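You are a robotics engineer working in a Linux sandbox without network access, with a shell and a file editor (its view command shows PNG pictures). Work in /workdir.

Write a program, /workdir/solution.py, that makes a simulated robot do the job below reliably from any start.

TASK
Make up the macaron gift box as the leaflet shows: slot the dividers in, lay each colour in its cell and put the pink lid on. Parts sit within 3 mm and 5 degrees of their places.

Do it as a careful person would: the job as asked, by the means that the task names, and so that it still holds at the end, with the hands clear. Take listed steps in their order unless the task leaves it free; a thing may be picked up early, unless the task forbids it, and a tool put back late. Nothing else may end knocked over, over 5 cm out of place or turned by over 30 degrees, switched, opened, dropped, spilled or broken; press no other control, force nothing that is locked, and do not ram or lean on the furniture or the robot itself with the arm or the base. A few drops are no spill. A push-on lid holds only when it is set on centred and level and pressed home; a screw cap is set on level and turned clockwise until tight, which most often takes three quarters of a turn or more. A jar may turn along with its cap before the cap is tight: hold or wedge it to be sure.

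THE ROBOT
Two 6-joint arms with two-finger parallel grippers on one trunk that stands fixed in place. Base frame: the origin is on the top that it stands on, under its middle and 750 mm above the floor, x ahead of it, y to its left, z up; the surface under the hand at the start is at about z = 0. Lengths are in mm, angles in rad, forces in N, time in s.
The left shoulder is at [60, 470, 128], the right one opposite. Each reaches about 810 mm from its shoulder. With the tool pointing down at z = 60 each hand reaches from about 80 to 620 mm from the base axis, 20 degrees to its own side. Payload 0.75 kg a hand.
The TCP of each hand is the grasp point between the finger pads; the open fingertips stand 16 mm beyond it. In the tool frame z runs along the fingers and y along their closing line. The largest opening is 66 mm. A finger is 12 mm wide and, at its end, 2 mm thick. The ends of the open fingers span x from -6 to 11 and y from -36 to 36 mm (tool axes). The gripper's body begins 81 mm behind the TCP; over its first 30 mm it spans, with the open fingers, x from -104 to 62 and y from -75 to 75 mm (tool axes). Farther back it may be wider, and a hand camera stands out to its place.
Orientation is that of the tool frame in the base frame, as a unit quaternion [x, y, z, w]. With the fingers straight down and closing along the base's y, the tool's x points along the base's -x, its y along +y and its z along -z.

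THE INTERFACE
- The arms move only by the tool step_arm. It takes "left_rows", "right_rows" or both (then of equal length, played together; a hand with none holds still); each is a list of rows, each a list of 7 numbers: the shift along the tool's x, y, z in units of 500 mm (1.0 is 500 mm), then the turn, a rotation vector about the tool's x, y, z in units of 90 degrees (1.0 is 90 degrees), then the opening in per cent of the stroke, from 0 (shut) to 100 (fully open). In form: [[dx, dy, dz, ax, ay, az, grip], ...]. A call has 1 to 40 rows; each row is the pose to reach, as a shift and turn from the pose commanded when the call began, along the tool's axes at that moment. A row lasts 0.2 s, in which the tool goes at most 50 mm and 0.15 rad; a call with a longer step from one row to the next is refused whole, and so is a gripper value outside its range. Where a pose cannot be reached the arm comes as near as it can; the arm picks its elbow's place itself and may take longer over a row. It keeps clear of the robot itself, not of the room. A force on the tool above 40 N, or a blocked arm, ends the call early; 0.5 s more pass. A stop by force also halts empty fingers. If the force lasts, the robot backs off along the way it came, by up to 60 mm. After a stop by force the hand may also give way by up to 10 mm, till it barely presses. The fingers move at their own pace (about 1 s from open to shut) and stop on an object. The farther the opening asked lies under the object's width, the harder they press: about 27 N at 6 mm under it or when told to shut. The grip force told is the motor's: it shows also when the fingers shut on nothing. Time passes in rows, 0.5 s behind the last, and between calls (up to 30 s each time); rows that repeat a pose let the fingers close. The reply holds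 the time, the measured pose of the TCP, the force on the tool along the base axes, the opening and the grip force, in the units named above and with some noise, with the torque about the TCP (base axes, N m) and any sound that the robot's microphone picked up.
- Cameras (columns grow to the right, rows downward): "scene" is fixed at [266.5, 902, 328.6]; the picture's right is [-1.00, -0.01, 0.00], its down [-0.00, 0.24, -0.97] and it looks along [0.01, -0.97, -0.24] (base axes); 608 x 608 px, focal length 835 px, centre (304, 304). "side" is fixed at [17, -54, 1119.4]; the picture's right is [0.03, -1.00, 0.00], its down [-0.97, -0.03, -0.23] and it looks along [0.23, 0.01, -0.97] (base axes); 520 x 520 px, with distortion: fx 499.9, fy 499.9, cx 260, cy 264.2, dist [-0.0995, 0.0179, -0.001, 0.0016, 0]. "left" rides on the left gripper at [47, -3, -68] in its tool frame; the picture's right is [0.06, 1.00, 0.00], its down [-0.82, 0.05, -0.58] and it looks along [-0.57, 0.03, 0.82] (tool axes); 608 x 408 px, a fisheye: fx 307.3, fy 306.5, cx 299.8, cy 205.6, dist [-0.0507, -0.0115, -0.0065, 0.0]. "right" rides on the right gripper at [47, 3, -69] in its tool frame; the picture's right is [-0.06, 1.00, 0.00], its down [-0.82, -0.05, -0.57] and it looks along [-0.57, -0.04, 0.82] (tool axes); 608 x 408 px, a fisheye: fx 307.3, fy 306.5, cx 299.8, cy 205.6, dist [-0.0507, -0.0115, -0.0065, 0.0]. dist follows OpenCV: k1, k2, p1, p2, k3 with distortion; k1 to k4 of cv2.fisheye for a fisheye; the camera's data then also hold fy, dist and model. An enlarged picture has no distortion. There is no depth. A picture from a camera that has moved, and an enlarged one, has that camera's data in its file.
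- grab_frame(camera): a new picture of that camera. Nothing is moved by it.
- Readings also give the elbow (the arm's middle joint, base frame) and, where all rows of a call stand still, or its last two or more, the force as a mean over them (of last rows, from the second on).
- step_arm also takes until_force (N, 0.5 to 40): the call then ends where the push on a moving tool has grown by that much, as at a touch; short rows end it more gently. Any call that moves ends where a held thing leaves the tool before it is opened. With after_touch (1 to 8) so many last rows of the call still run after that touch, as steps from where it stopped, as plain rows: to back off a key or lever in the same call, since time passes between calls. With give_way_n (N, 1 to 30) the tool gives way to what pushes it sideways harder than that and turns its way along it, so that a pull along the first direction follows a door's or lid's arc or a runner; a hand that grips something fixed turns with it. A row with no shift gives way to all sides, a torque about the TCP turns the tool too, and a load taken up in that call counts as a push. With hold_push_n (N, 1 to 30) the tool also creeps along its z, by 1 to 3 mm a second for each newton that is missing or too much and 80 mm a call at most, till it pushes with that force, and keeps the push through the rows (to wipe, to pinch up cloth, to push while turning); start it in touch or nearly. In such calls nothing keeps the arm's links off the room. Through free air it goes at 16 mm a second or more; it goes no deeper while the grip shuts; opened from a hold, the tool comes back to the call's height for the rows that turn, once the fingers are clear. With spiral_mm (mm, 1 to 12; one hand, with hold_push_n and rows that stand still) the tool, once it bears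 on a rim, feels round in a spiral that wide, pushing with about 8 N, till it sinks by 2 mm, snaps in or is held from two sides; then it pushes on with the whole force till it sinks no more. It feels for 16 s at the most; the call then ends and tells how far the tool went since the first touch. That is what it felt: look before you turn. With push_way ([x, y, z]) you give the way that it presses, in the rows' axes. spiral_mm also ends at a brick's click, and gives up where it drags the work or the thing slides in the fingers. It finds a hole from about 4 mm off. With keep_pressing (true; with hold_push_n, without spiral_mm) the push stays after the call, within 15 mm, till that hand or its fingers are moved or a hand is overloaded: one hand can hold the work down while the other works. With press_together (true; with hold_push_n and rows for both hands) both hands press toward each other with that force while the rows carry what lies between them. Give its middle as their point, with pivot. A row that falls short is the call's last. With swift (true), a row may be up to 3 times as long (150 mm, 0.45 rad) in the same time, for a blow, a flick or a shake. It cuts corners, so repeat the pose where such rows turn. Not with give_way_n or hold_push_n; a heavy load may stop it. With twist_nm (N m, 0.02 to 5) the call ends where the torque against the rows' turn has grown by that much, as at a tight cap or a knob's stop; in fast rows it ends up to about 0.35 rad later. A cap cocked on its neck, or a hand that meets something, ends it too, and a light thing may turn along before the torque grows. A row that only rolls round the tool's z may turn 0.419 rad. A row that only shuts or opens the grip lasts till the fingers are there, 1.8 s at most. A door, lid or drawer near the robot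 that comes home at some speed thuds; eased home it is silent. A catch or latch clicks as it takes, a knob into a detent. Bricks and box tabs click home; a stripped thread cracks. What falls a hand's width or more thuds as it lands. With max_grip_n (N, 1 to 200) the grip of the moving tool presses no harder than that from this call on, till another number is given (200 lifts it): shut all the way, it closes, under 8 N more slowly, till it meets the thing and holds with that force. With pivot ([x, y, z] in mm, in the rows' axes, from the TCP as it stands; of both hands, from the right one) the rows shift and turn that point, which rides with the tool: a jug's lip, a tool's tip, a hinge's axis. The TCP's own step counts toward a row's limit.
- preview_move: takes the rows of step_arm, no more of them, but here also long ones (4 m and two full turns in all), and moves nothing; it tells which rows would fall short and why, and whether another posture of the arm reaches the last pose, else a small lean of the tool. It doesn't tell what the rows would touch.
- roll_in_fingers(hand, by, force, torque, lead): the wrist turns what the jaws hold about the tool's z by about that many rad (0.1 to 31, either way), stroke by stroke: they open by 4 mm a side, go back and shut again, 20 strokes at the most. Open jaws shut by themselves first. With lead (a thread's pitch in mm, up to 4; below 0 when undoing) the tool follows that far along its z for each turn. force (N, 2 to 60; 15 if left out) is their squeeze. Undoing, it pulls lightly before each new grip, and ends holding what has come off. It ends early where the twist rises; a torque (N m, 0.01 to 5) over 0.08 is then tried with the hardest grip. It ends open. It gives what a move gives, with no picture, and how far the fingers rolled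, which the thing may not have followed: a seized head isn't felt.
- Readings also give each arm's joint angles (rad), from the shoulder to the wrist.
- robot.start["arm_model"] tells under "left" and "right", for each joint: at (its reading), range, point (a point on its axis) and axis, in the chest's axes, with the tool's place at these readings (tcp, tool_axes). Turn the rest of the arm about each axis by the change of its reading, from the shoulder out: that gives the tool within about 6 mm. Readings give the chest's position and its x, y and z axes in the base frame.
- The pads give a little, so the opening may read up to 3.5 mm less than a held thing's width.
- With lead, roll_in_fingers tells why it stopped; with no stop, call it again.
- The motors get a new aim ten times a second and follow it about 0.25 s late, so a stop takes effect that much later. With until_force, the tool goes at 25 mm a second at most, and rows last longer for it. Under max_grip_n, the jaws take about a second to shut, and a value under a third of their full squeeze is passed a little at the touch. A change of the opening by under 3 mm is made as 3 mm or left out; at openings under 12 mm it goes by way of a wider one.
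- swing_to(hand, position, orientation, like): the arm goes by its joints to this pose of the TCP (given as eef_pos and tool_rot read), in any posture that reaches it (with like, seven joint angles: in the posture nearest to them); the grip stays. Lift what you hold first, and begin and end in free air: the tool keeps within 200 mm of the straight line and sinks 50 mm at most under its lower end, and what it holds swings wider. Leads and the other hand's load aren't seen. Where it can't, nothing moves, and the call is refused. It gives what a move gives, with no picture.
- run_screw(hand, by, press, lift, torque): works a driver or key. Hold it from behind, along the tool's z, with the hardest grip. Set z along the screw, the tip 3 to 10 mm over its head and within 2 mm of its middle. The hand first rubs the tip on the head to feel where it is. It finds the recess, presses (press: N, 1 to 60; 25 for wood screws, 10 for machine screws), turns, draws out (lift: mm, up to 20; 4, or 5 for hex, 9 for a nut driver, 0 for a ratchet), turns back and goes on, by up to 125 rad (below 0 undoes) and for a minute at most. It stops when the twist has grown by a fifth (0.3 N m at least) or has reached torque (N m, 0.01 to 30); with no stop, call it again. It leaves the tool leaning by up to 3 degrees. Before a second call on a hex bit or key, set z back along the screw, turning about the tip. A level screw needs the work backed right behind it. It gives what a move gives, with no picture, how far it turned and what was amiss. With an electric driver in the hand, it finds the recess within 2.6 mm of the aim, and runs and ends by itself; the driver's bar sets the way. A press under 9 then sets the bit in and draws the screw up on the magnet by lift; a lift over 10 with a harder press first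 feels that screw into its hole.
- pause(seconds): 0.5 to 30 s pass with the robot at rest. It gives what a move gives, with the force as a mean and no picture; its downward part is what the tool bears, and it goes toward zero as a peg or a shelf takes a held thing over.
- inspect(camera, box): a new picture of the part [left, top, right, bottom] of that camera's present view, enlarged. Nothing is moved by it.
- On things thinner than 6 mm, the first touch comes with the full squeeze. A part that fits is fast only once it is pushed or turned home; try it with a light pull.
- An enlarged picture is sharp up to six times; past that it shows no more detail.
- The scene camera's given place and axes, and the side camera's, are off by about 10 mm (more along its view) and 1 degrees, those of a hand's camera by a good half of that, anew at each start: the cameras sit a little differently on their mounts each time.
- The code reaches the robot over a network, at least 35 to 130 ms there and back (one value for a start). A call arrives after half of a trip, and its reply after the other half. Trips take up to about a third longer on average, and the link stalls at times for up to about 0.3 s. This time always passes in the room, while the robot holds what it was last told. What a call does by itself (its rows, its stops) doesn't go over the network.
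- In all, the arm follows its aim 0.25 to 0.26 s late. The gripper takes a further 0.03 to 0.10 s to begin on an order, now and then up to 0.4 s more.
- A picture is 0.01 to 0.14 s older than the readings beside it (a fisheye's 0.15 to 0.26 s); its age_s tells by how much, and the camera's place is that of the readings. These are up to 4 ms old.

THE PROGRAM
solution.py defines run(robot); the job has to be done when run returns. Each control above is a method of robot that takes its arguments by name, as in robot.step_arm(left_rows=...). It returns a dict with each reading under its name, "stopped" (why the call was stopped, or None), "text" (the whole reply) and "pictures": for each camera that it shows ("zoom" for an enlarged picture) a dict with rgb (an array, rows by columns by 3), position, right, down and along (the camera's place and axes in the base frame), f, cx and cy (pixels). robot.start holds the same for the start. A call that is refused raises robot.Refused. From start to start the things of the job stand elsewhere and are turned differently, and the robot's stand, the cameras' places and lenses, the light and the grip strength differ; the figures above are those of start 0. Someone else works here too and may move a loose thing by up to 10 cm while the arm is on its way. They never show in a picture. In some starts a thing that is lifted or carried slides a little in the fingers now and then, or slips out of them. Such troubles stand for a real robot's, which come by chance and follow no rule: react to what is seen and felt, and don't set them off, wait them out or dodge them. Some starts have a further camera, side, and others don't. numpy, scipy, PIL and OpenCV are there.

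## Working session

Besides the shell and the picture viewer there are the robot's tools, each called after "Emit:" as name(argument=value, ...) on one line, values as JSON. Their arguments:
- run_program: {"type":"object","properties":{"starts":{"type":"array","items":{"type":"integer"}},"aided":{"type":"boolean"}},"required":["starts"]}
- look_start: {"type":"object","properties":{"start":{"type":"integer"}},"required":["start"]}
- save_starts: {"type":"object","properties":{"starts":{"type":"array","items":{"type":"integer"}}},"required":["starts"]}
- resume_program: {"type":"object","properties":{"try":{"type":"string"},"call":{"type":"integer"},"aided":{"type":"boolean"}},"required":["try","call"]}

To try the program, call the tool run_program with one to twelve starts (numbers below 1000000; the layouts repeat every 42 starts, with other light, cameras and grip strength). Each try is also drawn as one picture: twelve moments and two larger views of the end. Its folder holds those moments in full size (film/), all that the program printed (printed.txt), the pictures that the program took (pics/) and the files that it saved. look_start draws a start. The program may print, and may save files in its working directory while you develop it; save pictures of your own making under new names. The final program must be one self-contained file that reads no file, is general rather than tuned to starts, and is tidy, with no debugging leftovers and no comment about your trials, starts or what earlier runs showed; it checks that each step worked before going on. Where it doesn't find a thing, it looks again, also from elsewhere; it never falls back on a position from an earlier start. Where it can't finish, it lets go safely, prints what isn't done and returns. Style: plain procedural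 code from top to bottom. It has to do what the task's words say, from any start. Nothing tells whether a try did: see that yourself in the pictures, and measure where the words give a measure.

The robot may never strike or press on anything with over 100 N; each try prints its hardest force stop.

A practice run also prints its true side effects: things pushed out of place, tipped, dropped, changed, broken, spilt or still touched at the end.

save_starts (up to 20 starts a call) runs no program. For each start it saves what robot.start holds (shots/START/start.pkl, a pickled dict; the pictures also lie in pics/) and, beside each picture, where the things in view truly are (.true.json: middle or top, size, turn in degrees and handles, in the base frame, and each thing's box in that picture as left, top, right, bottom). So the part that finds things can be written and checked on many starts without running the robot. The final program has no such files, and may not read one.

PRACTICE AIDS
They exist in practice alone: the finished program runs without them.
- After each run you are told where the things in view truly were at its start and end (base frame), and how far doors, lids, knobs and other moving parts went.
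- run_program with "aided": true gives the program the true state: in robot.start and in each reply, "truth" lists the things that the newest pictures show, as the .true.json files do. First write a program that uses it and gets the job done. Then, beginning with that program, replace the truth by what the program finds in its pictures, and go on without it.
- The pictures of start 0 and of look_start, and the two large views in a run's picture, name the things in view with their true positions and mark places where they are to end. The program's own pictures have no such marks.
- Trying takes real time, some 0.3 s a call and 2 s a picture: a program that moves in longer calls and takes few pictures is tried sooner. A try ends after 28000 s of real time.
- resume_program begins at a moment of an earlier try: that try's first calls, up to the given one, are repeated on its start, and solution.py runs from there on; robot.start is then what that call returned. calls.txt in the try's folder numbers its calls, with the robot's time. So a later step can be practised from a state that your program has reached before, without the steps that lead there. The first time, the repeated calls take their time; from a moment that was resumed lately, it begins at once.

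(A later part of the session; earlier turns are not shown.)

```bash
cd /workdir; cat src/d_arms.py src/z_run.py; cat dev/hook.py
```

```text
# ---------------------------------------------------------------- the arms

def set_up_arm(robot, hand):
    """Takes an arm's joints and its camera's nominal mount from what the robot tells at the start."""
    model = robot.start['arm_model'][hand]
    joints = [index for index, axis in enumerate(model['axis']) if np.any(axis)]
    axes = np.array(model['axis'], float)[joints]
    chest = np.array(robot.start['chest position'])
    tool = frame(chest + model['tcp'], Rotation.from_matrix(np.transpose(model['tool_axes'])).as_rotvec())
    mount = inverse(tool) @ camera_pose(robot.start['pictures'][hand])
    angles = np.array(model['at'])[joints]
    arms[hand] = dict(axes=axes / np.linalg.norm(axes, axis=1)[:, None], points=chest + np.array(model['point'])[joints],
                      first_angles=angles, first_tool=tool, limits=np.array(model['range'])[joints],
                      mount=mount, errors=np.zeros(16), angles=angles, command=None, moves=10, opening=FULL_GAP,
                      load=None, gap=robot.start[hand + '_finger_gap'], white=np.ones(3, np.float32), balks=[])
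    arms[hand]['command'] = angles + 0.85 * droop(hand, angles)
    add_thing(hand, hand_shape(), tool)
    for side in (-1, 1):
        add_thing(f'{hand} finger {side}', finger_shape(side), tool, hand)
    note_hand(hand)


def read_tool(hand, angles):
    """The tool's pose as the robot reads it at these joint angles, and its Jacobian."""
    arm, pose, axes, points = arms[hand], np.eye(4), [], []
    for axis, point, turn in zip(arm['axes'], arm['points'], angles - arm['first_angles']):
        axes.append(pose[:3, :3] @ axis)
        points.append(apply(pose, point))
        joint = frame(turn=axis * turn)
        joint[:3, 3] = point - joint[:3, :3] @ point
        pose = pose @ joint
    pose = pose @ arm['first_tool']
    return pose, np.c_[np.cross(axes, pose[:3, 3] - points), axes].T


def true_tool(hand, angles, errors=None):
    """The same with the arm's errors: joint offsets, sag, and a misfit at the hand."""
    errors = arms[hand]['errors'] if errors is None else errors
    sag = np.r_[0, errors[6:10], 0] * read_tool(hand, angles)[1][2] / 500
    pose, jacobian = read_tool(hand, angles + errors[:6] + sag)
    return pose @ frame(errors[10:13], errors[13:]), jacobian


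def droop(hand, angles):
    """How far the commands have to lead the joints to bear the arm's own weight."""
    levers = read_tool(hand, angles)[1][2] / 500
    return np.array([0, 0.028 * levers[1] - 0.01 * levers[2], 0.015 * levers[2], 0, 0, 0])


def solve(hand, target, angles, kinematics=true_tool):
    """The joint angles near the given ones that bring the tool to a pose, or None."""
    for _ in range(30):
        pose, jacobian = kinematics(hand, angles)
        miss = difference(pose, target)
        if np.abs(miss * (1, 1, 1, 200, 200, 200)).max() < 0.01:
            return angles
        step = np.linalg.lstsq(jacobian, miss, rcond=1e-7)[0]
        angles = angles + step / max(1, np.abs(step).max() / 0.4)
    return None


def other_hand(hand):
    return HANDS[1 - HANDS.index(hand)]


def shoulder(hand):
    return arms[hand]['points'][1]


def bearing(hand, point):
    """The heading from an arm's shoulder to a point."""
    return np.arctan2(point[1] - shoulder(hand)[1], point[0] - shoulder(hand)[0])


def posture(hand, target):
    """The joint angles for a tool pose, with the elbow up; None if that is not well within reach."""
    arm = arms[hand]
    wrist = apply(target, (0, 0, -200))
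    if not 130 < np.linalg.norm((wrist - shoulder(hand))[:2]) < np.linalg.norm(wrist - shoulder(hand)) + 1 < 597:
        return None
    outward = bearing(hand, wrist)
    seed = np.array([outward, 0.3, 1.3, 0, 1.5, wrap(outward - heading_of(target) + np.pi)])
    angles = solve(hand, target, seed * (arm['axes'][0, 2], 1, 1, 1, 1, arm['axes'][0, 2]))
    if angles is None:
        return None
    angles = wrap(angles)
    inside = np.all((angles > arm['limits'][:, 0] + 0.05) & (angles < arm['limits'][:, 1] - 0.05))
    return angles if inside and angles[2] > 0.33 and angles[4] > 0.3 else None


def elbow_jut(hand, angles):
    """How much nearer than is safe an elbow comes to the wall on the right."""
    arm = arms[hand]
    swing, tilt = (frame(turn=arm['axes'][joint] * (angles - arm['first_angles'])[joint]) for joint in (0, 1))
    elbow = shoulder(hand) + apply(swing @ tilt, arm['points'][2] - shoulder(hand))
    return max(0, room['wall'] + 93 - elbow[1])


def off_the_wall(hand, angles):
    """The same joint angles, or ones with the hand so much farther out that the elbow clears the wall."""
    pose = true_tool(hand, angles)[0]
    outward = upright((0, 0, 0), bearing(hand, pose[:3, 3]))[:3, 0]
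    while elbow_jut(hand, angles) > 0:
        pose = frame((0.5 + elbow_jut(hand, angles) / 2) * outward) @ pose
        angles, before = solve(hand, pose, angles), angles
        if angles is None:
            return before
    return angles


def crowding(target):
    """How far a hand at this pose juts toward the leaflet at the table's back, the trunk or an arm's foot."""
    corners = apply(target, [(30, 78, -85), (30, -78, -85), (-30, 78, -85), (-30, -78, -85),
                             (-135, 0, -150), (-104, 40, -85), (-104, -40, -85), (70, 0, -70)])
    x, y, z = corners.T
    leaflet = np.minimum(np.minimum(x - 0.5 * z - 430, 300 - np.abs(y)), 320 - z)
    feet = min(np.linalg.norm((corners[:4] - shoulder(hand))[:, :2], axis=1).min() for hand in HANDS)
    return max(0, leaflet.max(), (110 - np.hypot(x, y)).max(), 110 - feet)


def reachable(hand, targets):
    return all(posture(hand, target) is not None for target in targets)


def easiest(hand, options, costs=None):
    """Of several options, each a list of tool poses, the index of the one that the arm reaches most easily."""
    rated = []
    for index, option in enumerate(options):
        postures = [posture(hand, target) for target in option]
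        if all(angles is not None for angles in postures):
            rolls = [arms[hand]['angles'][5]] + [angles[5] for angles in postures]
            effort = np.abs(np.diff(rolls)).sum() + 10 * max(0, np.abs(rolls[1:]).max() - 2.4)
            squeeze = sum(map(crowding, option)) + max(elbow_jut(hand, angles) for angles in postures) / 3
            balks = sum(np.linalg.norm(difference(pose, target) * (1, 1, 0, 100, 100, 100)) < 30
                        for pose in arms[hand]['balks'] for target in option)
            rated.append((effort + squeeze + 30 * balks + (costs[index] if costs else 0), index))
    require(rated, f'the {hand} hand does not reach its work')
    return min(rated)[1]


def note_hand(hand):
    """Puts the hand, its fingers and its load where the newest readings say."""
    tool = true_tool(hand, arms[hand]['angles'])[0]
    place(hand, tool)
    for side in (-1, 1):
        things[f'{hand} finger {side}']['pose'] = tool @ frame((0, side * arms[hand]['gap'] / 2, 0))


def note_readings(reply):
    for hand, arm in arms.items():
        pose = frame(reply[hand + '_eef_pos'], Rotation.from_quat(reply[hand + '_tool_rot']).as_rotvec())
        seed = np.delete(reply[hand + '_joint angles'], 2)
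        angles = solve(hand, pose, seed, read_tool)
        arm.update(angles=seed if angles is None else angles, gap=reply[hand + '_finger_gap'])
        note_hand(hand)


def check_load(hand, reply):
    """Ends the attempt if what a hand held has slipped out."""
    name = arms[hand]['load']
    if name and ('left the tool' in (reply['stopped'] or '') or arms[hand]['gap'] < things[name]['width'] / 2):
        arms[hand]['load'] = things[name]['on'] = None
        raise RuntimeError(f'the {name} slipped out of the fingers')


def drive(robot, hand, commands, **limits):
    """Sends joint commands as rows. Returns whether all of them ran to their end."""
    arm = arms[hand]
    for first in range(0, len(commands), 40):
        back = inverse(read_tool(hand, arm['command'])[0])
        rows = [twist(back @ read_tool(hand, command)[0]) / np.repeat((500, np.pi / 2), 3)
                for command in commands[first:first + 40]]
        rows = [row.tolist() + [float(np.clip(100 * arm['opening'] / FULL_GAP, 0, 100))] for row in rows]
        reply = robot.step_arm(**{hand + '_rows': rows}, **limits)
        note_readings(reply)
        arm['command'] = commands[first:first + 40][-1]
        cut_short = reply['stopped'] or f'{hand} hand out of reach' in reply['text']
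        if cut_short:
            NOTE('cut short', hand, reply['stopped'], reply['text'][-420:-130] if not reply['stopped'] else '')  #dev
            arm.update(command=arm['angles'] + 0.5 * droop(hand, arm['angles']), moves=0)
        check_load(hand, reply)
        if cut_short:
            arm['balks'].append(things[hand]['pose'])
            return False
    return True


def move(robot, hand, target, pace=35, touching=False, **limits):
    """Moves the tool along a straight line, by at most pace mm a row. Returns whether it went all the way.

    Friction leaves each joint some play behind its command, so the command leads it by that much.
    Where the joints come to rest corrects the known command, unless the tool is touching something.
    """
    arm, goal = arms[hand], posture(hand, target)
    if goal is None:
        NOTE('no posture', hand, target[:3, 3], heading_of(target))  #dev
        return False
    start, origin = arm['angles'], things[hand]['pose'][:3, 3]
    distance = np.linalg.norm(target[:3, 3] - origin)
    turn = np.linalg.norm(difference(things[hand]['pose'], target)[3:])
    count = int(1.3 * max(distance / pace, turn / 0.1, np.abs(goal - start).max() / 0.1)) + 1
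    shares = np.arange(1, count + 1) / count
    angles, commands = start, [arm['command']]
    for share in shares - 0.5 * np.sin(2 * np.pi * shares) / (2 * np.pi):
        between = start + share * (goal - start)
        pose = true_tool(hand, between)[0]
        pose[:3, 3] = origin + share * (target[:3, 3] - origin)
        previous, angles = angles, solve(hand, pose, between)
        angles = off_the_wall(hand, between if angles is None else angles)
        command = angles + droop(hand, angles) + PLAY * np.clip((angles - previous) * count / 0.002, -1, 1)
        step = difference(read_tool(hand, commands[-1])[0], read_tool(hand, command)[0])
        parts = int(max(np.linalg.norm(step[:3]) / 46, np.linalg.norm(step[3:]) / 0.135)) + 1
        commands += list(np.linspace(commands[-1], command, parts + 1)[1:])
    if not drive(robot, hand, commands[1:] + commands[-1:], **limits):
        return False
    if not touching:
        arm['moves'] += 1
        arm['command'] = arm['command'] - max(0.06, 0.7 / arm['moves']) * np.clip(angles - arm['angles'], -0.02, 0.02)
    ERR(hand, angles, touching, distance)  #dev
    return True


def settle(robot, hand, target, tolerance=(0.8, 1.2), pace=20):
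    """Moves in free air, and corrects until the tool is within a tolerance sideways and in height."""
    for _ in range(6):
        if not move(robot, hand, target, pace):
            return False
        miss = difference(things[hand]['pose'], target)
        if np.linalg.norm(miss[:2]) < tolerance[0] and abs(miss[2]) < tolerance[1] and np.abs(miss[3:]).max() < 0.008:
            break
    return True


def set_fingers(robot, hand, opening, force=200):
    """Opens or shuts the fingers while the arm stands still. Returns the gap at which they stop."""
    arms[hand]['opening'] = opening
    drive(robot, hand, [arms[hand]['command']] * 3, max_grip_n=force)
    for _ in range(6):
        gap = arms[hand]['gap']
        drive(robot, hand, [arms[hand]['command']])
        if abs(arms[hand]['gap'] - gap) < 0.3:
            break
    return arms[hand]['gap']


def rise(robot, hand, height, pace=20):
    """Lifts the fingertips to a height, and draws them inward where that is out of reach."""
    pose = things[hand]['pose']
    climb = height - apply(pose, FINGERTIP)[2]
    outward = upright((0, 0, 0), bearing(hand, pose[:3, 3]))[:3, 0]
    for inward in range(0, 200, 10):
        target = frame(np.array((0, 0, climb)) - inward * outward) @ pose
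        if climb > 1 and posture(hand, target) is not None:
            return move(robot, hand, target, pace)
    return climb <= 1


def travel(robot, hand, target, height=75, pace=35):
    """Goes to a pose without letting the fingertips sink under a height on the way."""
    rise(robot, hand, height)
    above = raised(target, max(0, height - apply(target, FINGERTIP)[2]))
    if above[2, 3] > target[2, 3] + 3 and posture(hand, above) is not None:
        move(robot, hand, above, pace)
    return move(robot, hand, target, pace)


def park(robot, hand):
    """Draws a hand back to its own side of the table."""
    target = pointing(shoulder(hand) * (0, 0.9, 0) + (290, 0, 190), 0)
    if np.linalg.norm(difference(things[hand]['pose'], target)[:3]) > 30:
        travel(robot, hand, target, 110)



# ---------------------------------------------------------------- the job

def set_up(robot):
    """Starts afresh, with the things that are yet to be found far under the table."""
    for store in (arms, things, sightings):
        store.clear()
    room.update(wall=-570, watcher='left', post=None)
    for hand in HANDS:
        set_up_arm(robot, hand)
    add_thing('box', box_shape(), UNSEEN)
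    add_thing('lid', lid_shape(), UNSEEN)
    add_thing('rack', rack_shape(), UNSEEN)
    for row, name in enumerate(SEATS):
        shape = divider_shape(48.5, [0], False) if row else divider_shape(98.5, [-50, 0, 50], True)
        add_thing(name, shape, UNSEEN @ frame((0, 48 - 32 * row, 8)), 'rack')
    for name, cell in MACARONS.items():
        add_thing(name, macaron_shape(PLAN[cell]), UNSEEN)
    add_thing('black macaron', macaron_shape(FINGER), UNSEEN)


def look_round(robot, anew):
    """Calibrates both arms on the things, and notes where the macarons seem to be."""
    if anew:
        sightings.clear()
    find_wall(survey(robot, 'right', ['box', 'rack', 'lid']))
    views = survey(robot, 'left', ['box'])
    for name in [name for name in things if 'macaron' in name]:
        place(name, (candidates(views, name) + [UNSEEN])[0])
        NOTE('spot', name, things[name]['pose'][:3, 3])  #dev


def withdraw(robot):
    """Lifts both hands off the work, and draws the empty ones back. A box in the hand is set down."""
    for hand in sorted(HANDS, key=lambda hand: things[hand]['pose'][2, 3]):
        if arms[hand]['load'] == 'box':
            put_back(robot, hand)
        if arms[hand]['load']:
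            rise(robot, hand, 85, 10)
        else:
            lift_off(robot, hand)
            park(robot, hand)


def leave(robot, anew):
    """Puts back what the hands still hold, and takes them clear of the work."""
    withdraw(robot)
    for hand in HANDS:
        if arms[hand]['load']:
            put_back(robot, hand)
            park(robot, hand)


def attempt(robot, step, *arguments):
    """Does a step, and begins it anew with a fresh look where something goes wrong. Returns whether it is done."""
    for number in range(7):
        try:
            if number:
                withdraw(robot)
            step(robot, number > 0, *arguments)
            return True
        except (RuntimeError, ValueError, robot.Refused) as trouble:
            print(f'Trouble: {trouble}.')
            NOTE('TROUBLE', trouble, '' if type(trouble) is RuntimeError else _tb.format_exc())  #dev
    return False


def run(robot):
    set_up(robot)
    steps = [('finding the things', look_round)]
    steps += [(f'the {name}', slot_in, name) for name in SEATS]
    steps += [(f'the {name}', lay_macaron, name) for name in MACARONS]
    steps += [(f'the last look at the {name}', lay_macaron, name) for name in MACARONS]
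    steps += [('the lid', put_lid_on)]
    while steps and attempt(robot, *steps[0][1:]):
        steps.pop(0)
    attempt(robot, leave)
    steps = steps[:1]  #dev
    print('Not done: ' + ', '.join(step[0] for step in steps) + '.' if steps else 'The gift box is made up.')

# ---- development harness
import pickle as _pk, time as _time, copy as _copy, traceback as _tb
np.set_printoptions(precision=2, suppress=True, linewidth=200)
_LOG = dict(calls=[], notes=[], fits=[], errs=[], snaps=[])
_CFG = dict(resume=None, first=None, last=None, drop=None, tries=7, anew=True)
def NOTE(*a):
    s = '[%d] ' % len(_LOG['calls']) + ' '.join(str(x) for x in a); _LOG['notes'].append(s)
def ERR(hand, goal, touching, distance):
    a = arms[hand]; _LOG['errs'].append((len(_LOG['calls']), hand, distance, difference(things[hand]['pose'], true_tool(hand, goal)[0]), goal - a['angles'], touching))
def TRACE(view, name, samples, scores, r, share, change):
    _LOG['fits'].append((len(_LOG['calls']), name, dict(pixels=samples['pixels'].astype(np.float32), normals=samples['normals'].astype(np.float32)), scores.astype(np.float16), r.astype(np.float16), share, change))
def _snap():
    return dict(arms={h: dict(a, balks=list(a['balks'])) for h, a in arms.items()}, room=dict(room), n=len(sightings),
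                things={n: {k: v for k, v in t.items() if k != 'shape'} for n, t in things.items()})
_DROP = {}
def _practice_drop(k):
    """Opens the fingers on purpose somewhere along a carry."""
    hand = 'left' if 'left_rows' in k else 'right'; name = arms[hand]['load']; cfg = _CFG['drop']
    if not name or not cfg or not any(w in name for w in cfg['names']): return False
    if name not in _DROP: _DROP[name] = _RNG.uniform(*cfg['range'][_RNG.integers(len(cfg['range']))]) if _RNG.random() < cfg.get('p', 1) else np.inf
    rows = np.array(k[hand + '_rows']); path = np.cumsum(np.linalg.norm(np.diff(np.r_[[np.zeros(3)], rows[:, :3] * 500], axis=0), axis=1))
    if path[-1] < _DROP[name]: _DROP[name] -= path[-1]; return False
    i = int(np.searchsorted(path, _DROP[name])); _DROP[name] = np.inf
    rows = np.r_[rows, rows[-1:], rows[-1:]][:i + 3]; rows[i:, 6] = min(100, (things[name]['width'] + 7) / .66)
    k[hand + '_rows'] = rows.tolist(); NOTE('PRACTICE DROP', name); return True
class _Proxy:
    def __init__(s, robot, start): s._r = robot; s.start = start; s.Refused = robot.Refused; _LOG['start'] = start
    def __getattr__(s, n):
        def call(**k):
            _LOG['snaps'].append(_snap())
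            drop = n == 'step_arm' and _practice_drop(k)
            try: r = getattr(s._r, n)(**k)
            except Exception as e:
                _LOG['calls'].append((n, k, {'refused': str(e)}, {})); raise
            if drop:
                hand = 'left' if 'left_rows' in k else 'right'; note_readings(r); r = dict(r, stopped='the held thing left the tool')
                _FAKE.append((hand, twist(inverse(read_tool(hand, arms[hand]['command'])[0] @ frame(np.array(k[hand + '_rows'][-1][:3]) * 500, np.array(k[hand + '_rows'][-1][3:6]) * np.pi / 2)) @ read_tool(hand, arms[hand]['angles'] + .5 * droop(hand, arms[hand]['angles']))[0])))
                row = (_FAKE[-1][1] / np.repeat((500, np.pi / 2), 3)).tolist() + [k[hand + '_rows'][-1][6]]
                r = dict(s._r.step_arm(**{hand + '_rows': [row]}), stopped='the held thing left the tool'); _LOG['extra'] = _LOG.get('extra', []) + [len(_LOG['calls']) + 1]
            _LOG['calls'].append((n, k, r, {a: (t['pose'].copy(), t['on']) for a, t in things.items()})); return r
        return call
_FAKE = []
_run, _set_up, _attempt = run, set_up, attempt
def set_up(robot):
    _set_up(robot)
    if _CFG['resume']:
        L, k = _OLD, _CFG['resume'][1]
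        if 'snaps' in L:
            S = L['snaps'][k]; arms.update(S['arms']); room.update(S['room']); sightings.extend(L['sightings'][:S['n']])
            for n, t in S['things'].items(): things[n].update(t)
        else:
            arms.update(L['arms']); room['wall'] = -600
            for n, (p, on) in L['things'].items(): things[n].update(pose=p, on=on, touches=9)
_STATE = dict(on=None, off=False)
def attempt(robot, step, *a):
    label = a[0] if a else step.__name__
    if step is leave: return _attempt(robot, step, *a)
    if _STATE['off']: return True
    if _CFG['first'] and not _STATE['on']:
        if label != _CFG['first']: return True
        _STATE['on'] = True; real = step
        step = lambda robot, anew, *a: real(robot, anew or _CFG['anew'], *a)
    count = [0]; inner = step
    def limited(robot, anew, *a):
        count[0] += 1
        if count[0] > _CFG['tries']: raise KeyboardInterrupt
        return inner(robot, anew, *a)
    try: done = _attempt(robot, limited, *a)
    except KeyboardInterrupt: done = False
    if label == _CFG['last']: _STATE['off'] = True
    return done
def run(robot):
    global _OLD, _RNG
    t0 = _time.process_time(); start = robot.start
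    if _CFG['resume']: _OLD = _pk.load(open('/workdir/runs/%s/log.pkl' % _CFG['resume'][0], 'rb')); start = _OLD['start']
    _RNG = np.random.default_rng(int(abs(start['left_eef_pos'][0] * 1000 + start['right_eef_pos'][1] * 10)) + _CFG.get('seed', 0))
    try: _run(_Proxy(robot, start))
    except Exception: NOTE(_tb.format_exc()); print('CRASH', _tb.format_exc()[-600:])
    NOTE('cpu', round(_time.process_time() - t0)); _LOG['arms'] = arms; _LOG['sightings'] = sightings; _LOG['snaps'].append(_snap())
    _LOG['things'] = {a: (t['pose'].copy(), t['on']) for a, t in things.items()}
    _pk.dump(_LOG, open('log.pkl', 'wb'))
    open('notes.txt', 'w').write('\n'.join(_LOG['notes']) + '\n')
def DBG(*a): pass
```

```bash
cd /workdir; cat src/e_finding.py
```

```text
# ---------------------------------------------------------------- finding things

UNSEEN = frame((0, 0, -1000))
RESTING = (10, 10, 2, 0.01, 0.01, 0.08)
UNSURE = (25, 25, 25, 0.08, 0.08, 0.15)
ASKEW = (15, 15, 15, 0.15, 0.15, 0.15)
LEVEL = (0.001, 0.001, 0.001)
GRID = np.stack(np.meshgrid(np.arange(-100, 780, 4), np.arange(-700, 700, 4), indexing='ij'), -1)


def as_view(hand, picture):
    """A picture with its camera's true pose, and with its colours as shares of the table's."""
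    arm = arms[hand]
    return dict(picture, hand=hand, angles=arm['angles'], pose=things[hand]['pose'] @ arm['mount'],
                image=picture['rgb'] / arm['white'])


def take_view(robot, hand):
    return as_view(hand, robot.grab_frame(camera=hand)['pictures'][hand])


def enlarged_view(robot, hand, point, radius):
    """An enlarged picture of the room round a point."""
    lens = robot.start['pictures'][hand]
    seen = apply(inverse(things[hand]['pose'] @ arms[hand]['mount']), point)
    half = min(200, radius * lens['f'] / np.linalg.norm(seen))
    middle = np.clip(project(lens, seen)[0], half, np.array(lens['rgb'].shape[1::-1]) - half)
    part = [int(value) for value in np.r_[middle - half, middle + half]]
    return as_view(hand, robot.inspect(camera=hand, box=part)['pictures']['zoom'])


def find_mount(hand, view):
    """Finds how a camera truly sits on its hand from where it sees the fingertips."""
    tool, best = things[hand]['pose'], (None, 0)
    for shift in ((0, 0), (8, 0), (-8, 0), (0, 8), (0, -8), (8, 8), (-8, -8), (8, -8), (-8, 8)):
        if best[1] < 0.8:
            best = best_fit(best, fit(view, hand, (8, 8, 8, 0.015, 0.015, 0.015), tool @ frame(shift + (0,))))
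    if best[1] > 0.6:
        arms[hand]['mount'] = inverse(best[0]) @ view['pose']
    return best[1] > 0.6


def viewpoint(hand, point, heading=None, distance=190, lean=0):
    """A tool pose from which the camera sees a point just short of the fingertips.

    The tool leans outward by the given angle, or by the nearest one at which the arm gets there.
    """
    outward = bearing(hand, point)
    heading = outward if heading is None else heading
    for back in range(0, 300, 50):
        for angle in sorted(np.arange(-0.5, 1, 0.1), key=lambda angle: abs(angle - lean)):
            aim = upright(point, outward) @ frame(turn=(0, -angle, 0)) @ upright((0, 0, 0), heading - outward)
            target = aim @ frame((22 - 0.36 * distance, 0, distance), (0, np.pi, 0))
            target[:3, 3] -= back * upright((0, 0, 0), outward)[:3, 0]
            angles = posture(hand, target)
            if angles is not None and not elbow_jut(hand, angles):
                return target
    return things[hand]['pose']


def sweep(robot, hand, outward=0.45, stops=(180, 330, 480, 610)):
    """Pictures along the table, on a line so far from its middle toward the hand's shoulder."""
    views = []
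    for ahead in stops:
        travel(robot, hand, viewpoint(hand, (ahead, outward * shoulder(hand)[1], 0), 0, 300))
        views.append(take_view(robot, hand))
    return views


def from_above(view, height, masks):
    """The colours that a picture shows at the points of the grid, and how steeply it sees them.

    The steepness is 0 where a point is not seen, or is hidden by the hand or by one of the masking things.
    """
    hand = view['hand']
    camera = true_tool(hand, view['angles'])[0] @ arms[hand]['mount']
    points = np.c_[GRID.reshape(-1, 2), np.full(GRID.size // 2, height)]
    steep = (camera[2, 3] - height) / np.linalg.norm(points - camera[:3, 3], axis=1)
    seen = apply(inverse(camera), points)
    pixels = project(view, seen)
    clear = in_picture(view, pixels) & (steep > 0.5)
    for foot in ((0, 0, 0), shoulder('left'), shoulder('right')):
        clear &= np.linalg.norm((points - foot)[:, :2], axis=1) > 100
    to_camera = inverse(things[hand]['pose'] @ arms[hand]['mount'])
    scene = [(things[name]['shape'], to_camera @ things[name]['pose']) for name in family(hand)]
    scene += [(things[name]['shape'], inverse(camera) @ things[name]['pose']) for name in masks]
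    clear[clear] = cast(scene, seen[clear] / np.linalg.norm(seen[clear], axis=1)[:, None])[2] < 0
    colours = cv2.remap(cv2.GaussianBlur(view['image'], (0, 0), 1), pixels.reshape(GRID.shape).astype(np.float32),
                        None, cv2.INTER_LINEAR)
    return colours, (steep * clear).reshape(GRID.shape[:2])


def mosaic(views, height, masks=()):
    """The table from above, each spot from the picture that sees it most steeply, and which spots are seen."""
    colours, steep = map(np.array, zip(*(from_above(view, height, masks) for view in views)))
    return np.take_along_axis(colours, steep.argmax(0)[None, ..., None], 0)[0], steep.max(0) > 0


def find_wall(views):
    """Notes where the table ends on the right, which is where the wall stands."""
    colours, seen = mosaic(views, 0)
    table = ((likeness(colours, TABLE) > 0.5) & seen)[(GRID[:, 0, 0] > 200) & (GRID[:, 0, 0] < 640)].mean(0)
    across = GRID[0, :, 1]
    room['wall'] = across[(across < room['wall']) & (table < 0.25)].max(initial=-660)
    NOTE('wall', room['wall'])  #dev


def rectangle(half, heading, hole=(-1, -1)):
    """A filter that takes the mean over a turned rectangle of the grid, less a hole in it."""
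    span = np.arange(-36, 37) * 4
    x, y = np.meshgrid(span, span, indexing='ij')
    along = np.abs(x * np.cos(heading) + y * np.sin(heading))
    across = np.abs(y * np.cos(heading) - x * np.sin(heading))
    inside = (along <= half[0]) & (across <= half[1]) & ((along > hole[0]) | (across > hole[1]))
    return (inside / inside.sum()).astype(np.float32)


def peaks(scores, least, apart):
    """The grid indices of the highest scores that lie some mm apart, best first."""
    scores, found = scores.copy(), []
    while scores.max() > least and len(found) < 6:
        found.append(np.unravel_index(scores.argmax(), scores.shape))
        scores[np.linalg.norm(GRID - GRID[found[-1]], axis=2) < apart] = -np.inf
    return found


def candidates(views, name):
    """The likeliest poses of a thing in some pictures, by its colours and outline from above."""
    if 'macaron' in name:
        colours, seen = mosaic(views, 19)
        like = (likeness(colours, things[name]['shape']['materials'][0]) * seen).astype(np.float32)
        disc = cv2.filter2D(like, -1, rectangle((13, 13), 0))
        scores = disc - cv2.filter2D(like, -1, rectangle((34, 34), 0, (26, 26)))
        scores[(np.linalg.norm(GRID - shoulder('left')[:2], axis=2) > 600) | (GRID[..., 1] > 535)] = 0
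        for twin in twins(name):
            scores[np.linalg.norm(GRID - things[twin]['pose'][:2, 3], axis=2) < 28] = 0
        return [frame((*GRID[peak], FLOOR)) for peak in peaks(scores, 0.4, 34)[:3]]
    if 'divider' in name:
        half, hole = (half_length(name), 10), (-1, -1)
        colours, seen = mosaic(views, 14, [other for other in SEATS if other != name])
        like = likeness(colours, GOLD)
        ground = 1 - like
    else:
        half, hole, materials, height = {'box': ((102, 52), (-1, -1), (CARD, GOLD, BLUE, BEIGE, RED, ORANGE), 13),
                                         'lid': ((106, 56), (88, 38), (PINK, WINE), 22),
                                         'rack': ((65, 62), (-1, -1), (SLATE, GOLD), 8)}[name]
        colours, seen = mosaic(views, height)
        like = np.max([likeness(colours, material) for material in materials], 0)
        ground = likeness(colours, TABLE)
    like, ground = np.where(seen, like, 0.25), np.where(seen, ground, 0.5)
    headings = np.arange(0, np.pi, np.pi / 36)
    scores = np.array([cv2.filter2D(like, -1, rectangle(half, heading, hole))
                       * cv2.filter2D(ground, -1, rectangle(np.add(half, 24), heading, np.add(half, 8)))
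                       for heading in headings])
    return [upright((*GRID[peak], 0), headings[scores[:, peak[0], peak[1]].argmax()])
            for peak in peaks(scores.max(0), 0.15, 80)[:3]]


def nearest_turn(pose, old, turns):
    """The pose of a thing that looks the same so many times a turn, turned to lie nearest to its old one."""
    step = 2 * np.pi / turns
    return pose @ upright((0, 0, 0), step * np.round(wrap(heading_of(old) - heading_of(pose)) / step))


def search(view, name, slack, any_way_round):
    """Looks for a thing anywhere near the middle of a picture. Returns its pose and the share of its edges."""
    old, best = things[name]['pose'], (None, 0)
    for start in candidates([view], name)[:2]:
        start = nearest_turn(start, old, 4 if name == 'rack' else 2)
        for turn in range(4 if any_way_round else 1):
            best = best_fit(best, fit(view, name, slack, start @ upright((0, 0, 0), turn * np.pi / 2)))
        if best[1] > 0.75:
            break
    return best


def look(robot, hand, name, slack=RESTING):
    """Takes a picture and notes where a thing stands in it. Returns whether it was found."""
    view, thing = take_view(robot, hand), things[name]
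    if 'macaron' in name:
        return recognise_macaron(view, name)
    if 'divider' in name:
        return recognise_fallen([view], name)
    expected = thing['pose'] if slack is ASKEW else upright(thing['pose'][:3, 3] * (1, 1, 0), heading_of(thing['pose']))
    pose, share = fit(view, name, slack, expected)
    any_way_round = name == 'rack' and slack is UNSURE
    if share < 0.7 or any_way_round:
        wider = np.maximum(slack, (15, 15, 0, 0, 0, 0.1))
        pose, share = best_fit((pose, share), search(view, name, wider, any_way_round))
    if share < 0.5:
        return False
    if slack is RESTING and np.linalg.norm(pose[:2, 3] - expected[:2, 3]) > 8:
        thing['touches'] += 1
        NOTE('MOVED', name, (pose - expected)[:3, 3], round(share, 2))  #dev
    place(name, pose)
    sightings.append(dict(hand=hand, angles=view['angles'], spot=(name, thing['touches']),
                          seen=inverse(view['pose']) @ pose))
    return True


def recognise_macaron(view, name):
    """Notes where a macaron is in a picture: as expected, elsewhere, on top of other things, or not lying flat."""
    old = things[name]['pose']
    pose, share = fit(view, name, (8, 8, 2) + LEVEL, upright(old[:3, 3], heading_of(old)))
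    for spot in candidates([view], name)[:2] if share < 0.7 else ():
        for height in (0, 12, 24):
            start = upright(raised(spot, height)[:3, 3], heading_of(old))
            pose, share = best_fit((pose, share), fit(view, name, (8, 8, 3) + LEVEL, start))
    NOTE('recognise', name, round(share, 2), pose[:3, 3], (pose - old)[:3, 3])  #dev
    if share < 0.7 and recognise_fallen([view], name, max(0.55, share + 0.2)):
        return True
    if share > 0.45:
        place(name, pose)
    return share > 0.45


def rate_pose(views, name, pose):
    """Fits a fallen thing to some pictures in turn. Returns its pose, and a score that slightly prefers it upright."""
    slacks = ((10, 10, 10, 0.3, 0.2, 0.2), (4, 4, 4, 0.1, 0.04, 0.04), (2, 2, 2, 0.05, 0.02, 0.02))
    shares, centre = [], things[name]['shape']['centre']
    for view, slack in zip(views, slacks):
        place(view['hand'], view['pose'] @ inverse(arms[view['hand']]['mount']))
        pose, share = fit(view, name, slack, pose)
        shares.append(share)
    sunk = outline(name, pose)[:, 2].min() < -3.5
    mistaken = any(np.linalg.norm(middle_of(twin) - apply(pose, centre)) < 12 for twin in twins(name))
    DBG(pose, shares)  #dev
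    return pose, 0 if sunk or mistaken else np.mean(shares) + 0.01 * pose[2, 2]


def recognise_fallen(views, name, least=0.55):
    """Notes how a fallen thing lies in some pictures: flat, leaning or on its edge, on the table or on other things."""
    camera, centre = views[0]['pose'][:3, 3], frame(things[name]['shape']['centre'])

    def rolled(pose, angle):
        return pose @ centre @ frame(turn=(angle, 0, 0)) @ inverse(centre)

    starts = [things[name]['pose']]
    if name in SEATS:
        starts.append(things['box']['pose'] @ SEATS[name])
        heights, turns, rolls = (8, 28), (0,), (0, 0.8, -0.8, 1.57, -1.57, 2.4, -2.4)
    else:
        heights, turns, rolls = (22, 36), np.arange(4) * np.pi / 4, (0.6, -0.6, 1.57)
    for spot, height, turn, roll in product(candidates(views[:1], name)[:2], heights, turns, rolls):
        point = camera + (raised(spot, 14)[:3, 3] - camera) * (camera[2] - height) / (camera[2] - 14)
        starts.append(rolled(upright(point, heading_of(spot) + turn) @ inverse(centre), roll))
    best = best_fit(*(rate_pose(views, name, start) for start in starts))
    pose, score = best_fit(best, rate_pose(views, name, rolled(best[0], np.pi)))
    if score > least:
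        place(name, pose)
    NOTE('fallen', len(views), name, round(score, 2), apply(pose, centre[:3, 3]), pose[2, :3], np.degrees(heading_of(pose)).round())  #dev
    return score > least


def refine(view, name, slack, least=0.55):
    """Corrects a thing's pose from a picture that should show it. Returns whether it is about there."""
    pose, share = fit(view, name, slack)
    for shift in np.r_[np.diag(slack), -np.diag(slack)] if share <= least else ():
        other = fit(view, name, slack, things[name]['pose'] @ frame(shift[:3], shift[3:]))
        if other[1] > max(share, 0.55):
            pose, share = other
    NOTE('refine', view['hand'], name, round(share, 2), twist(inverse(things[name]['pose']) @ pose) * (1, 1, 1, 57.3, 57.3, 57.3))  #dev
    if share > least:
        place(name, pose)
    return share > least


def calibrate():
    """Finds the errors of the arms under which the sightings agree and show the things flat on the table."""
    spread = np.tile(np.r_[0.02, 0.02, 0.02, 0.05, 0.05, 0.05, [0.015] * 4, 1, 1, 1, [0.005] * 3], len(HANDS))
    spots = {sighting['spot'] for sighting in sightings}
    groups = [[sighting['spot'] == spot for sighting in sightings] for spot in spots]

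    def misfits(shares):
        errors = dict(zip(HANDS, np.split(shares * spread, len(HANDS))))
        poses = np.array([true_tool(sighting['hand'], sighting['angles'], errors[sighting['hand']])[0]
                          @ arms[sighting['hand']]['mount'] @ sighting['seen'] for sighting in sightings])
        parts = [shares, poses[:, 2, 3], 200 * poses[:, 2, :2].ravel()]
        for group in groups:
            headings = np.arctan2(poses[group, 1, 0], poses[group, 0, 0])
            flat = np.c_[poses[group, :2, 3], 150 * wrap(2 * (headings - headings[0]))]
            parts.append((flat - flat.mean(0)).ravel())
        return np.concatenate(parts)

    result = least_squares(misfits, np.concatenate([arms[hand]['errors'] for hand in HANDS]) / spread,
                           loss='soft_l1', f_scale=2, max_nfev=15)
    for hand, errors in zip(HANDS, np.split(result.x * spread, len(HANDS))):
        arms[hand]['errors'] = errors
        note_hand(hand)
    for sighting in sightings:
        name, touches = sighting['spot']
        if touches == things[name]['touches']:
            place(name, true_tool(sighting['hand'], sighting['angles'])[0] @ arms[sighting['hand']]['mount']
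                  @ sighting['seen'])
    NOTE('calibrated', len(sightings), np.sqrt(np.mean(result.fun[32:] ** 2)).round(2), np.abs(result.fun[32:]).max().round(1))  #dev


def is_unseen(name):
    return things[name]['pose'][2, 3] < -100


def hover(robot, hand, name, turn, aside=0):
    """Brings a camera over a thing: across it, then turned by an angle, then moved to the side."""
    point = middle_of(name) * (1, 1, 0)
    outward = bearing(hand, point)
    heading = outward + wrap(2 * (heading_of(things[name]['pose']) + turn - outward) + np.pi) / 2
    travel(robot, hand, viewpoint(hand, apply(upright(point, heading), (0, aside, 0)), heading))


def study(robot, hand, name):
    """Looks at a fallen thing from above and from two sides to make out how it lies."""
    views = []
    for turn, aside in ((0, 0), (np.pi / 2, 70), (np.pi / 2, -70)):
        hover(robot, hand, name, turn, aside)
        views.append(take_view(robot, hand))
    require(recognise_fallen(views, name), f'the {name} is not to be seen')


def find(robot, hand, name, slack=RESTING, views=None):
    """Looks at a thing from above. If it isn't there, looks over the table for it and tries again."""
    park(robot, other_hand(hand))
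    last = things[name]['pose']
    spots = candidates(views, name) if views else [] if is_unseen(name) else [last]
    for turn in (0, 0.8):
        for pose in spots:
            place(name, nearest_turn(pose, things[name]['pose'], 2))
            hover(robot, hand, name, turn)
            if look(robot, hand, name, slack):
                return
        if not turn:
            views = sweep(robot, hand, 0.45, (40, 180, 330, 480, 610)) + sweep(robot, hand, 0, (400, 200))
            spots = candidates(views, name)
    place(name, last)
    raise RuntimeError(f'the {name} is not to be seen')


def survey(robot, hand, names):
    """Finds the named things, and looks at them from several sides to calibrate the arm.

    Returns the pictures of the hand's side of the table.
    """
    park(robot, other_hand(hand))
    views = sweep(robot, hand)
    arms[hand]['white'] = table_colour(views)
    for view in views:
        view['image'] = view['rgb'] / arms[hand]['white']
    require(find_mount(hand, views[-1]), f'the {hand} fingers are not to be seen')
    for name in names:
        find(robot, hand, name, UNSURE, views if is_unseen(name) else None)
        calibrate()
        for turn, distance, lean in ((1.4, 150, 0), (-1.4, 160, 0.1), (0, 150, 0.4))[:3 if name == 'box' else 1]:
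            point = things[name]['pose'][:3, 3]
            travel(robot, hand, viewpoint(hand, point, bearing(hand, point) + turn, distance, lean))
            look(robot, hand, name, UNSURE)
        calibrate()
    return views
```

```bash
cd /workdir; sed -n 1,330p src/f_handling.py
```

```text
# ---------------------------------------------------------------- taking and setting down

HALF_TURNS = (upright((0, 0, 0), 0), upright((0, 0, 0), np.pi))


def tool_for(name, pose):
    """The tool pose that brings a held thing to a pose."""
    return pose @ inverse(things[name]['pose']) @ things[things[name]['on']]['pose']


def in_box(pose):
    """A pose in the box's axes, as one in the base frame."""
    return things['box']['pose'] @ pose


def against_box(name):
    """A thing's pose in the box's axes."""
    return inverse(things['box']['pose']) @ things[name]['pose']


def has_stayed(name, pose, slack):
    """Whether a thing is still at a pose, give or take so many mm or hundredths of a rad."""
    return np.abs(difference(pose, things[name]['pose']) * (1, 1, 1, 100, 100, 100)).max() < slack


def square_up(hand, name, grip):
    """Notes that a held thing sits square between the pads."""
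    miss = twist(inverse(things[hand]['pose']) @ things[name]['pose'] @ grip) * (1, 0, 1, 0, 1, 0)
    place(name, things[hand]['pose'] @ frame(miss[:3], miss[3:]) @ inverse(grip))


def drawn_back(tool, distance):
    return tool @ frame((0, 0, -distance))


def approach(robot, hand, name, grip, sight, opening):
    """Brings the open fingers up to a grip on a thing, and looks at it twice on the way. Returns the tool's goal."""
    for distance, gap, way, slack in ((55, FULL_GAP, travel, 25), (20, opening, move, 8)):
        arms[hand]['opening'], before = gap, things[name]['pose']
        require(way(robot, hand, drawn_back(before @ grip, distance)), f'the {name} is out of reach')
        require(sight() and has_stayed(name, before, slack), f'the {name} is no longer where it was')
    return things[name]['pose'] @ grip


def grasp(robot, hand, name, grip, force, widths):
    """Shuts the fingers on a thing, and makes sure by their gap that they hold it."""
    thing, opening = things[name], arms[hand]['opening']
    gap = set_fingers(robot, hand, 0, force)
    NOTE('take', name, gap, twist(inverse(things[hand]['pose']) @ thing['pose'] @ grip)[:3])  #dev
    if not widths[0] < gap < widths[1]:
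        arms[hand]['balks'].append(things[hand]['pose'])
        set_fingers(robot, hand, opening)
        raise RuntimeError(f'the fingers missed the {name}')
    thing.update(on=hand, width=gap, taken_at=thing['pose'] @ grip, touches=thing['touches'] + 1)
    arms[hand]['load'] = name
    square_up(hand, name, grip)


def take(robot, hand, name, grip, sight, opening, force, widths):
    target = approach(robot, hand, name, grip, sight, opening)
    move(robot, hand, target, 8, touching=True)
    if abs((inverse(target) @ things[hand]['pose'])[2, 3]) > 5:
        arms[hand]['balks'].append(target)
        raise RuntimeError(f'the fingers did not get down to the {name}')
    settle(robot, hand, target, (1.2, 1), 8)
    grasp(robot, hand, name, grip, force, widths)


def carry(robot, name, pose, pace=5):
    """Moves a held thing to a pose where it may touch something."""
    move(robot, things[name]['on'], tool_for(name, pose), pace, touching=True)
    NOTE('carry', twist(inverse(pose) @ things[name]['pose']) * (1, 1, 1, 57.3, 57.3, 57.3), arms[things[name]['on']]['gap'])  #dev


def lift_off(robot, hand):
    """Draws the empty fingers clear of the work and opens them."""
    height = apply(things[hand]['pose'], FINGERTIP)[2]
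    if height < 120 and not move(robot, hand, drawn_back(things[hand]['pose'], 25), 10):
        rise(robot, hand, height + 25, 10)
    arms[hand]['opening'] = FULL_GAP
    rise(robot, hand, 85)


def let_go(robot, name, opening):
    hand = things[name]['on']
    arms[hand]['load'] = things[name]['on'] = None
    set_fingers(robot, hand, opening)
    lift_off(robot, hand)


def put_back(robot, hand):
    """Sets what a hand holds down where it took it."""
    name = arms[hand]['load']
    travel(robot, hand, raised(things[name]['taken_at'], 30))
    move(robot, hand, things[name]['taken_at'], 6, touching=True)
    let_go(robot, name, arms[hand]['gap'] + 12)


def bring_over_box(robot, name, pose):
    """Carries a held thing to a pose in the box's axes, and makes sure that the box is still there."""
    hand, before = things[name]['on'], things['box']['pose']
    require(travel(robot, hand, tool_for(name, in_box(pose)), 70, 25), 'the box is out of reach')
    require(look(robot, hand, 'box') and has_stayed('box', before, 20), 'the box has moved')


def finger_space(name, tool, opening):
    """How far the open fingers and the hand at a pose are from the table and from all things but one."""
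    points = np.r_[outline('left finger 1', frame((0, opening / 2, 0))), [(-104, 75, -81), (62, 75, -81)]]
    points = apply(tool, np.r_[points, points * (1, -1, 1)])
    gaps = [points[:, 2].min()]
    for other in set(things) - set(family('left') + family('right') + [name]):
        planes, within = things[other]['shape']['planes'], apply(inverse(things[other]['pose']), points)
        gaps.append((planes[..., :3] @ within.T + planes[..., 3:]).max(1).min())
    return min(gaps)


def free_room(robot, hand, masks=()):
    """Looks over the table. Returns how far each point of the grid is from all things but the masking ones."""
    colours, seen = mosaic(sweep(robot, hand, 0, (180, 300, 420)), 11, masks)
    taken = (seen & (likeness(colours, TABLE) < 0.2)).astype(np.uint8)
    return 4 * cv2.distanceTransform(1 - cv2.morphologyEx(taken, cv2.MORPH_OPEN, np.ones((3, 3))), cv2.DIST_L2, 5)


def room_round(points, spaces):
    """How far some points are from the nearest thing on a map of the free room."""
    return spaces[tuple(((points[:, :2] - GRID[0, 0]) / 4).round().astype(int).T)].min()


def tip_over(robot, name):
    """Carries a thing that is held on edge to a free spot, leans it there and lets it sink onto its face."""
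    hand, pose = things[name]['on'], frame(-middle_of(name)) @ things[name]['pose']
    face = pose[:3, np.ptp(outline(name, frame()), axis=0).argmin()]
    face = face if face[2] > 0 else -face
    hinge = np.cross(face, (0, 0, 1))
    pose = frame(turn=max(0, 0.55 - np.arcsin(face[2])) * hinge / (np.linalg.norm(hinge) + 1e-9)) @ pose
    pose = raised(pose, 2 - outline(name, pose)[:, 2].min())
    spaces = free_room(robot, hand)
    poses = [upright((x, y, 0), heading) @ pose for x, y, heading in
             product(range(180, 420, 30), range(-240, 250, 30), np.arange(8) * np.pi / 4)]
    poses.sort(key=lambda pose: np.linalg.norm((pose[:3, 3] - shoulder(hand))[:2]) / 20
               - min(45, room_round(outline(name, pose), spaces)))
    tools = [tool_for(name, pose) for pose in poses[:120]]
    costs = [rank / 10 + max(0, 5 - finger_space(name, tool, FULL_GAP / 2)) for rank, tool in enumerate(tools)]
    tool = tools[easiest(hand, [[raised(tool, 60), tool] for tool in tools], costs)]
    NOTE('tip over', name, tool[:3, 3], tool[2, :3])  #dev
    require(travel(robot, hand, raised(tool, 25), pace=20), f'there is no place to lay the {name} down')
    move(robot, hand, tool, 6, touching=True)
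    let_go(robot, name, arms[hand]['gap'] + 10)


def clearance(tool, other):
    """The room between two hands."""
    low, high = np.array((-135, -78, -200)), np.array((70, 78, -50))
    points = np.stack(np.meshgrid(*np.linspace(low, high, 5).T), -1).reshape(-1, 3)
    points = apply(inverse(other) @ tool, np.r_[points, [(0, 36, 16), (0, -36, 16)]])
    return np.linalg.norm(points - np.clip(points, low, high), axis=1).min()


def post_watcher(robot, hand, work):
    """Puts the other hand where it sees the box from a corner, clear of a hand's working pose."""
    box, watcher = things['box']['pose'], other_hand(hand)
    aims = [box @ turn @ upright((0, 0, 0), corner) for corner in (0.6, 0.85, -0.85, -0.6) for turn in HALF_TURNS]
    posts = [pointing(apply(aim, (-distance, 0, 90)), heading_of(aim), 0.3) for aim in aims for distance in (240, 280, 320)]
    costs = [max(0, 50 - clearance(post, work)) + np.linalg.norm((post - box)[:3, 3]) / 100 for post in posts]
    post = posts[easiest(watcher, [[post] for post in posts], costs)]
    if np.abs(difference(things[watcher]['pose'], post) * (1, 1, 1, 200, 200, 200)).max() > 20:
        if clearance(things[hand]['pose'], post) < 150:
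            park(robot, hand)
        travel(robot, watcher, post, 100)
    room.update(watcher=watcher, post=None)


def watch(robot, name, slack, least=0.55):
    """Lets the watching camera measure where a thing is against the box. Returns whether it saw both.

    The box tells where that camera truly is, which is kept for its next pictures from the same post.
    """
    watcher, unsure = room['watcher'], (12, 12, 12, 0.03, 0.03, 0.04)
    if room['post'] is not None:
        place(watcher, room['post'])
        unsure = (5, 5, 1, 0.005, 0.005, 0.03)
    view = enlarged_view(robot, watcher, apply(things['box']['pose'], (0, 0, 25)), 130)
    box, share = fit(view, 'box', unsure, along=[name])
    NOTE('watch box', round(share, 2), difference(things['box']['pose'], box) * (1, 1, 1, 57.3, 57.3, 57.3))  #dev
    if share < 0.55:
        return False
    change = things['box']['pose'] @ inverse(box)
    room['post'] = change @ things[watcher]['pose']
    place(watcher, room['post'])
    return refine(dict(view, pose=change @ view['pose']), name, slack, least)


# ---------------------------------------------------------------- the box

def stretch(box, hands):
    """How far some arms have to reach to work in a box that stands at a pose."""
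    spots = {'left': [cell + (0,) for cell in PLAN], 'right': [(-50, 0, 0), (50, 0, 0)]}
    return max(np.linalg.norm((apply(box, spots[hand]) - shoulder(hand))[:, :2], axis=1).max() for hand in hands)


def leeway(box, hands):
    """How far a box may shift and still be within the reach of some arms, with room for the hands by the trunk."""
    nearest = np.linalg.norm(apply(box, [cell + (0,) for cell in PLAN])[:, :2], axis=1).min()
    return min(562 - stretch(box, hands), nearest - 112)


def places_for_box(spaces):
    """Free places where both arms reach the box, the best first."""
    now = things['box']['pose']
    footprint = list(product(np.linspace(-106, 106, 27), np.linspace(-56, 56, 15), [0]))
    rated = []
    for x, y, heading in product(range(170, 330, 10), range(-60, 100, 5), np.arange(0, np.pi, np.pi / 18)):
        pose = nearest_turn(upright((x, y, 0), heading), now, 2)
        spare = leeway(pose, HANDS)
        free = room_round(apply(pose, footprint), spaces)
        if free > 4 and spare > 2:
            cramp = max(0, 30 - free) + max(0, 12 - free) + max(0, 22 - spare) + max(0, 10 - spare)
            reach = max(535, stretch(pose, ['left']), stretch(pose, ['right']) + 15)
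            way = np.abs(difference(now, pose)) @ (0.01, 0.01, 0, 0, 0, 2)
            rated.append((cramp + reach / 2 + way, pose))
    return [pose for _, pose in sorted(rated, key=lambda entry: entry[0])]


def plan_box_move(hands, spaces):
    """One of some hands, its grip on a long wall beside an empty cell, and a better place for the box."""
    now = things['box']['pose']
    grips = [pointing((x, 50.5 * np.sign(y), RIM - 13), heading) for x, y in PLAN for heading in (0, np.pi)
             if (x, y) not in map(cell_round, MACARONS)]
    for goal in places_for_box(spaces)[:60:10]:
        for hand in hands:
            plans = [(hand, grip, goal @ turn) for grip in grips for turn in HALF_TURNS]
            options = [[raised(now @ grip, 55), raised(end @ grip, 55)] for _, grip, end in plans]
            if any(reachable(hand, option) for option in options):
                return plans[easiest(hand, options, [abs(grip[0, 3]) / 20 for _, grip, _ in plans])]
    raise RuntimeError('the box cannot be brought within reach')


def bring_box_within_reach(robot, workers):
    """Carries the box by a wall to where both arms reach into it, unless the named ones do already."""
    if leeway(things['box']['pose'], workers) > 0:
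        return
    hands = sorted((hand for hand in HANDS if not arms[hand]['load']),
                   key=lambda hand: np.linalg.norm(things['box']['pose'][:3, 3] - shoulder(hand)))
    park(robot, other_hand(hands[0]))
    hand, grip, goal = plan_box_move(hands, free_room(robot, hands[0], family('box')))
    NOTE('box move', hand, things['box']['pose'][:3, 3], goal[:3, 3], np.degrees(heading_of(goal)).round(), stretch(goal, HANDS))  #dev
    park(robot, other_hand(hand))
    take(robot, hand, 'box', grip, lambda: look(robot, hand, 'box'), 22, 200, (0.7, 5))
    rise(robot, hand, 55, 10)
    carry(robot, 'box', raised(goal, 42), 20)
    carry(robot, 'box', raised(goal, -1), 8)
    let_go(robot, 'box', 22)
    find(robot, hand, 'box')
    require(leeway(things['box']['pose'], workers) > 0, 'the box is still out of reach')


# ---------------------------------------------------------------- the dividers

SEATS = {'long divider': upright((0, 0, FLOOR), 0), 'short divider 1': upright((0, 0, FLOOR), np.pi / 2),
         'short divider 2': upright((50, 0, FLOOR), np.pi / 2), 'short divider 3': upright((-50, 0, FLOOR), np.pi / 2)}
DIVIDER_GRIP = pointing((-22, 0, DIVIDER_HEIGHT - 11), 0)


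def pitched(name, seat, inboard, height, slope):
    """A divider's pose in the box: its near end so far from the wall and over the rim, its far end higher by slope."""
    half = half_length(name)
    return seat @ frame((inboard - half - 0.5, 0, RIM - FLOOR + height), (0, -slope / (2 * half), 0)) @ frame((half, 0, 0))


def end_heights(name):
    """How high a divider's two lower corners are over the box's floor."""
    return apply(against_box(name), [(-half_length(name), 0, 0), (half_length(name), 0, 0)])[:, 2] - FLOOR


def see_divider(robot, name):
    look(robot, 'right', 'rack')
    return refine(take_view(robot, 'right'), name, (3, 0.7, 0.5, 0.02, 0.005, 0.01))


def fetch_divider(robot, name, work):
    options = [[raised(things[name]['pose'] @ turn @ DIVIDER_GRIP, 55), work] for turn in HALF_TURNS]
    place(name, things[name]['pose'] @ HALF_TURNS[easiest('right', options)])
    take(robot, 'right', name, DIVIDER_GRIP, lambda: see_divider(robot, name), 20, 200, (0.35, 4))
    rise(robot, 'right', 50, 8)


def edge_grips(name):
    """Grips across a divider's two long edges, each far enough from its middle to leave room for the other hand."""
    return [turn @ frame((side * along, 0, DIVIDER_HEIGHT / 2), (-np.pi / 2, 0, 0)) @ pointing((0, 0, -4), heading)
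            for along in np.arange(26, half_length(name) - 5, 8) for side in (-1, 1)
            for heading in (0, np.pi) for turn in HALF_TURNS]


def plan_divider_grip(name, hands):
    """The first of some hands that reaches a fallen divider, its grip with most room, and the fingers' opening."""
    pose, overturned = things[name]['pose'], frame((0, 0, DIVIDER_HEIGHT), (np.pi, 0, 0))
    grips = [(way_up @ turn @ DIVIDER_GRIP, 12) for way_up in (frame(), overturned) for turn in HALF_TURNS]
    grips += [(grip, 31) for grip in edge_grips(name)]
    grips = [(grip, opening) for grip, opening in grips if (pose @ grip)[2, 2] < -0.6]
    options = [[drawn_back(pose @ grip, 55), pose @ grip] for grip, _ in grips]
    costs = [10 * max(0, 2.5 - finger_space(name, drawn_back(pose @ grip, 6), opening)) + abs(grip[0, 3]) / 20
             for grip, opening in grips]
    NOTE('plan', len(costs), min(costs, default=None))  #dev
    for hand in hands:
        if any(reachable(hand, option) for option in options):
            return (hand, *grips[easiest(hand, options, costs)])
    raise RuntimeError(f'the {name} lies where it cannot be taken')


def pick_up_divider(robot, name):
    """Finds a fallen divider and takes it: by its faces if it stands, else lightly by its edges.

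    One that stands upside down is laid flat first.
    """
    hands = sorted(HANDS, key=lambda hand: np.linalg.norm(middle_of(name) - shoulder(hand)))
    find(robot, hands[0], name)
    study(robot, hands[0], name)
    hand, grip, opening = plan_divider_grip(name, hands)
    park(robot, other_hand(hand))
    by_faces, upside_down = opening < DIVIDER_HEIGHT, grip[2, 2] > 0.5

    def sight():
        return refine(take_view(robot, hand), name, (3, 3, 1.5, 0.03, 0.01, 0.03), 0.4)

    if by_faces and not upside_down:
        place(name, things[name]['pose'] @ grip @ inverse(DIVIDER_GRIP))
        grip = DIVIDER_GRIP
    if by_faces:
```

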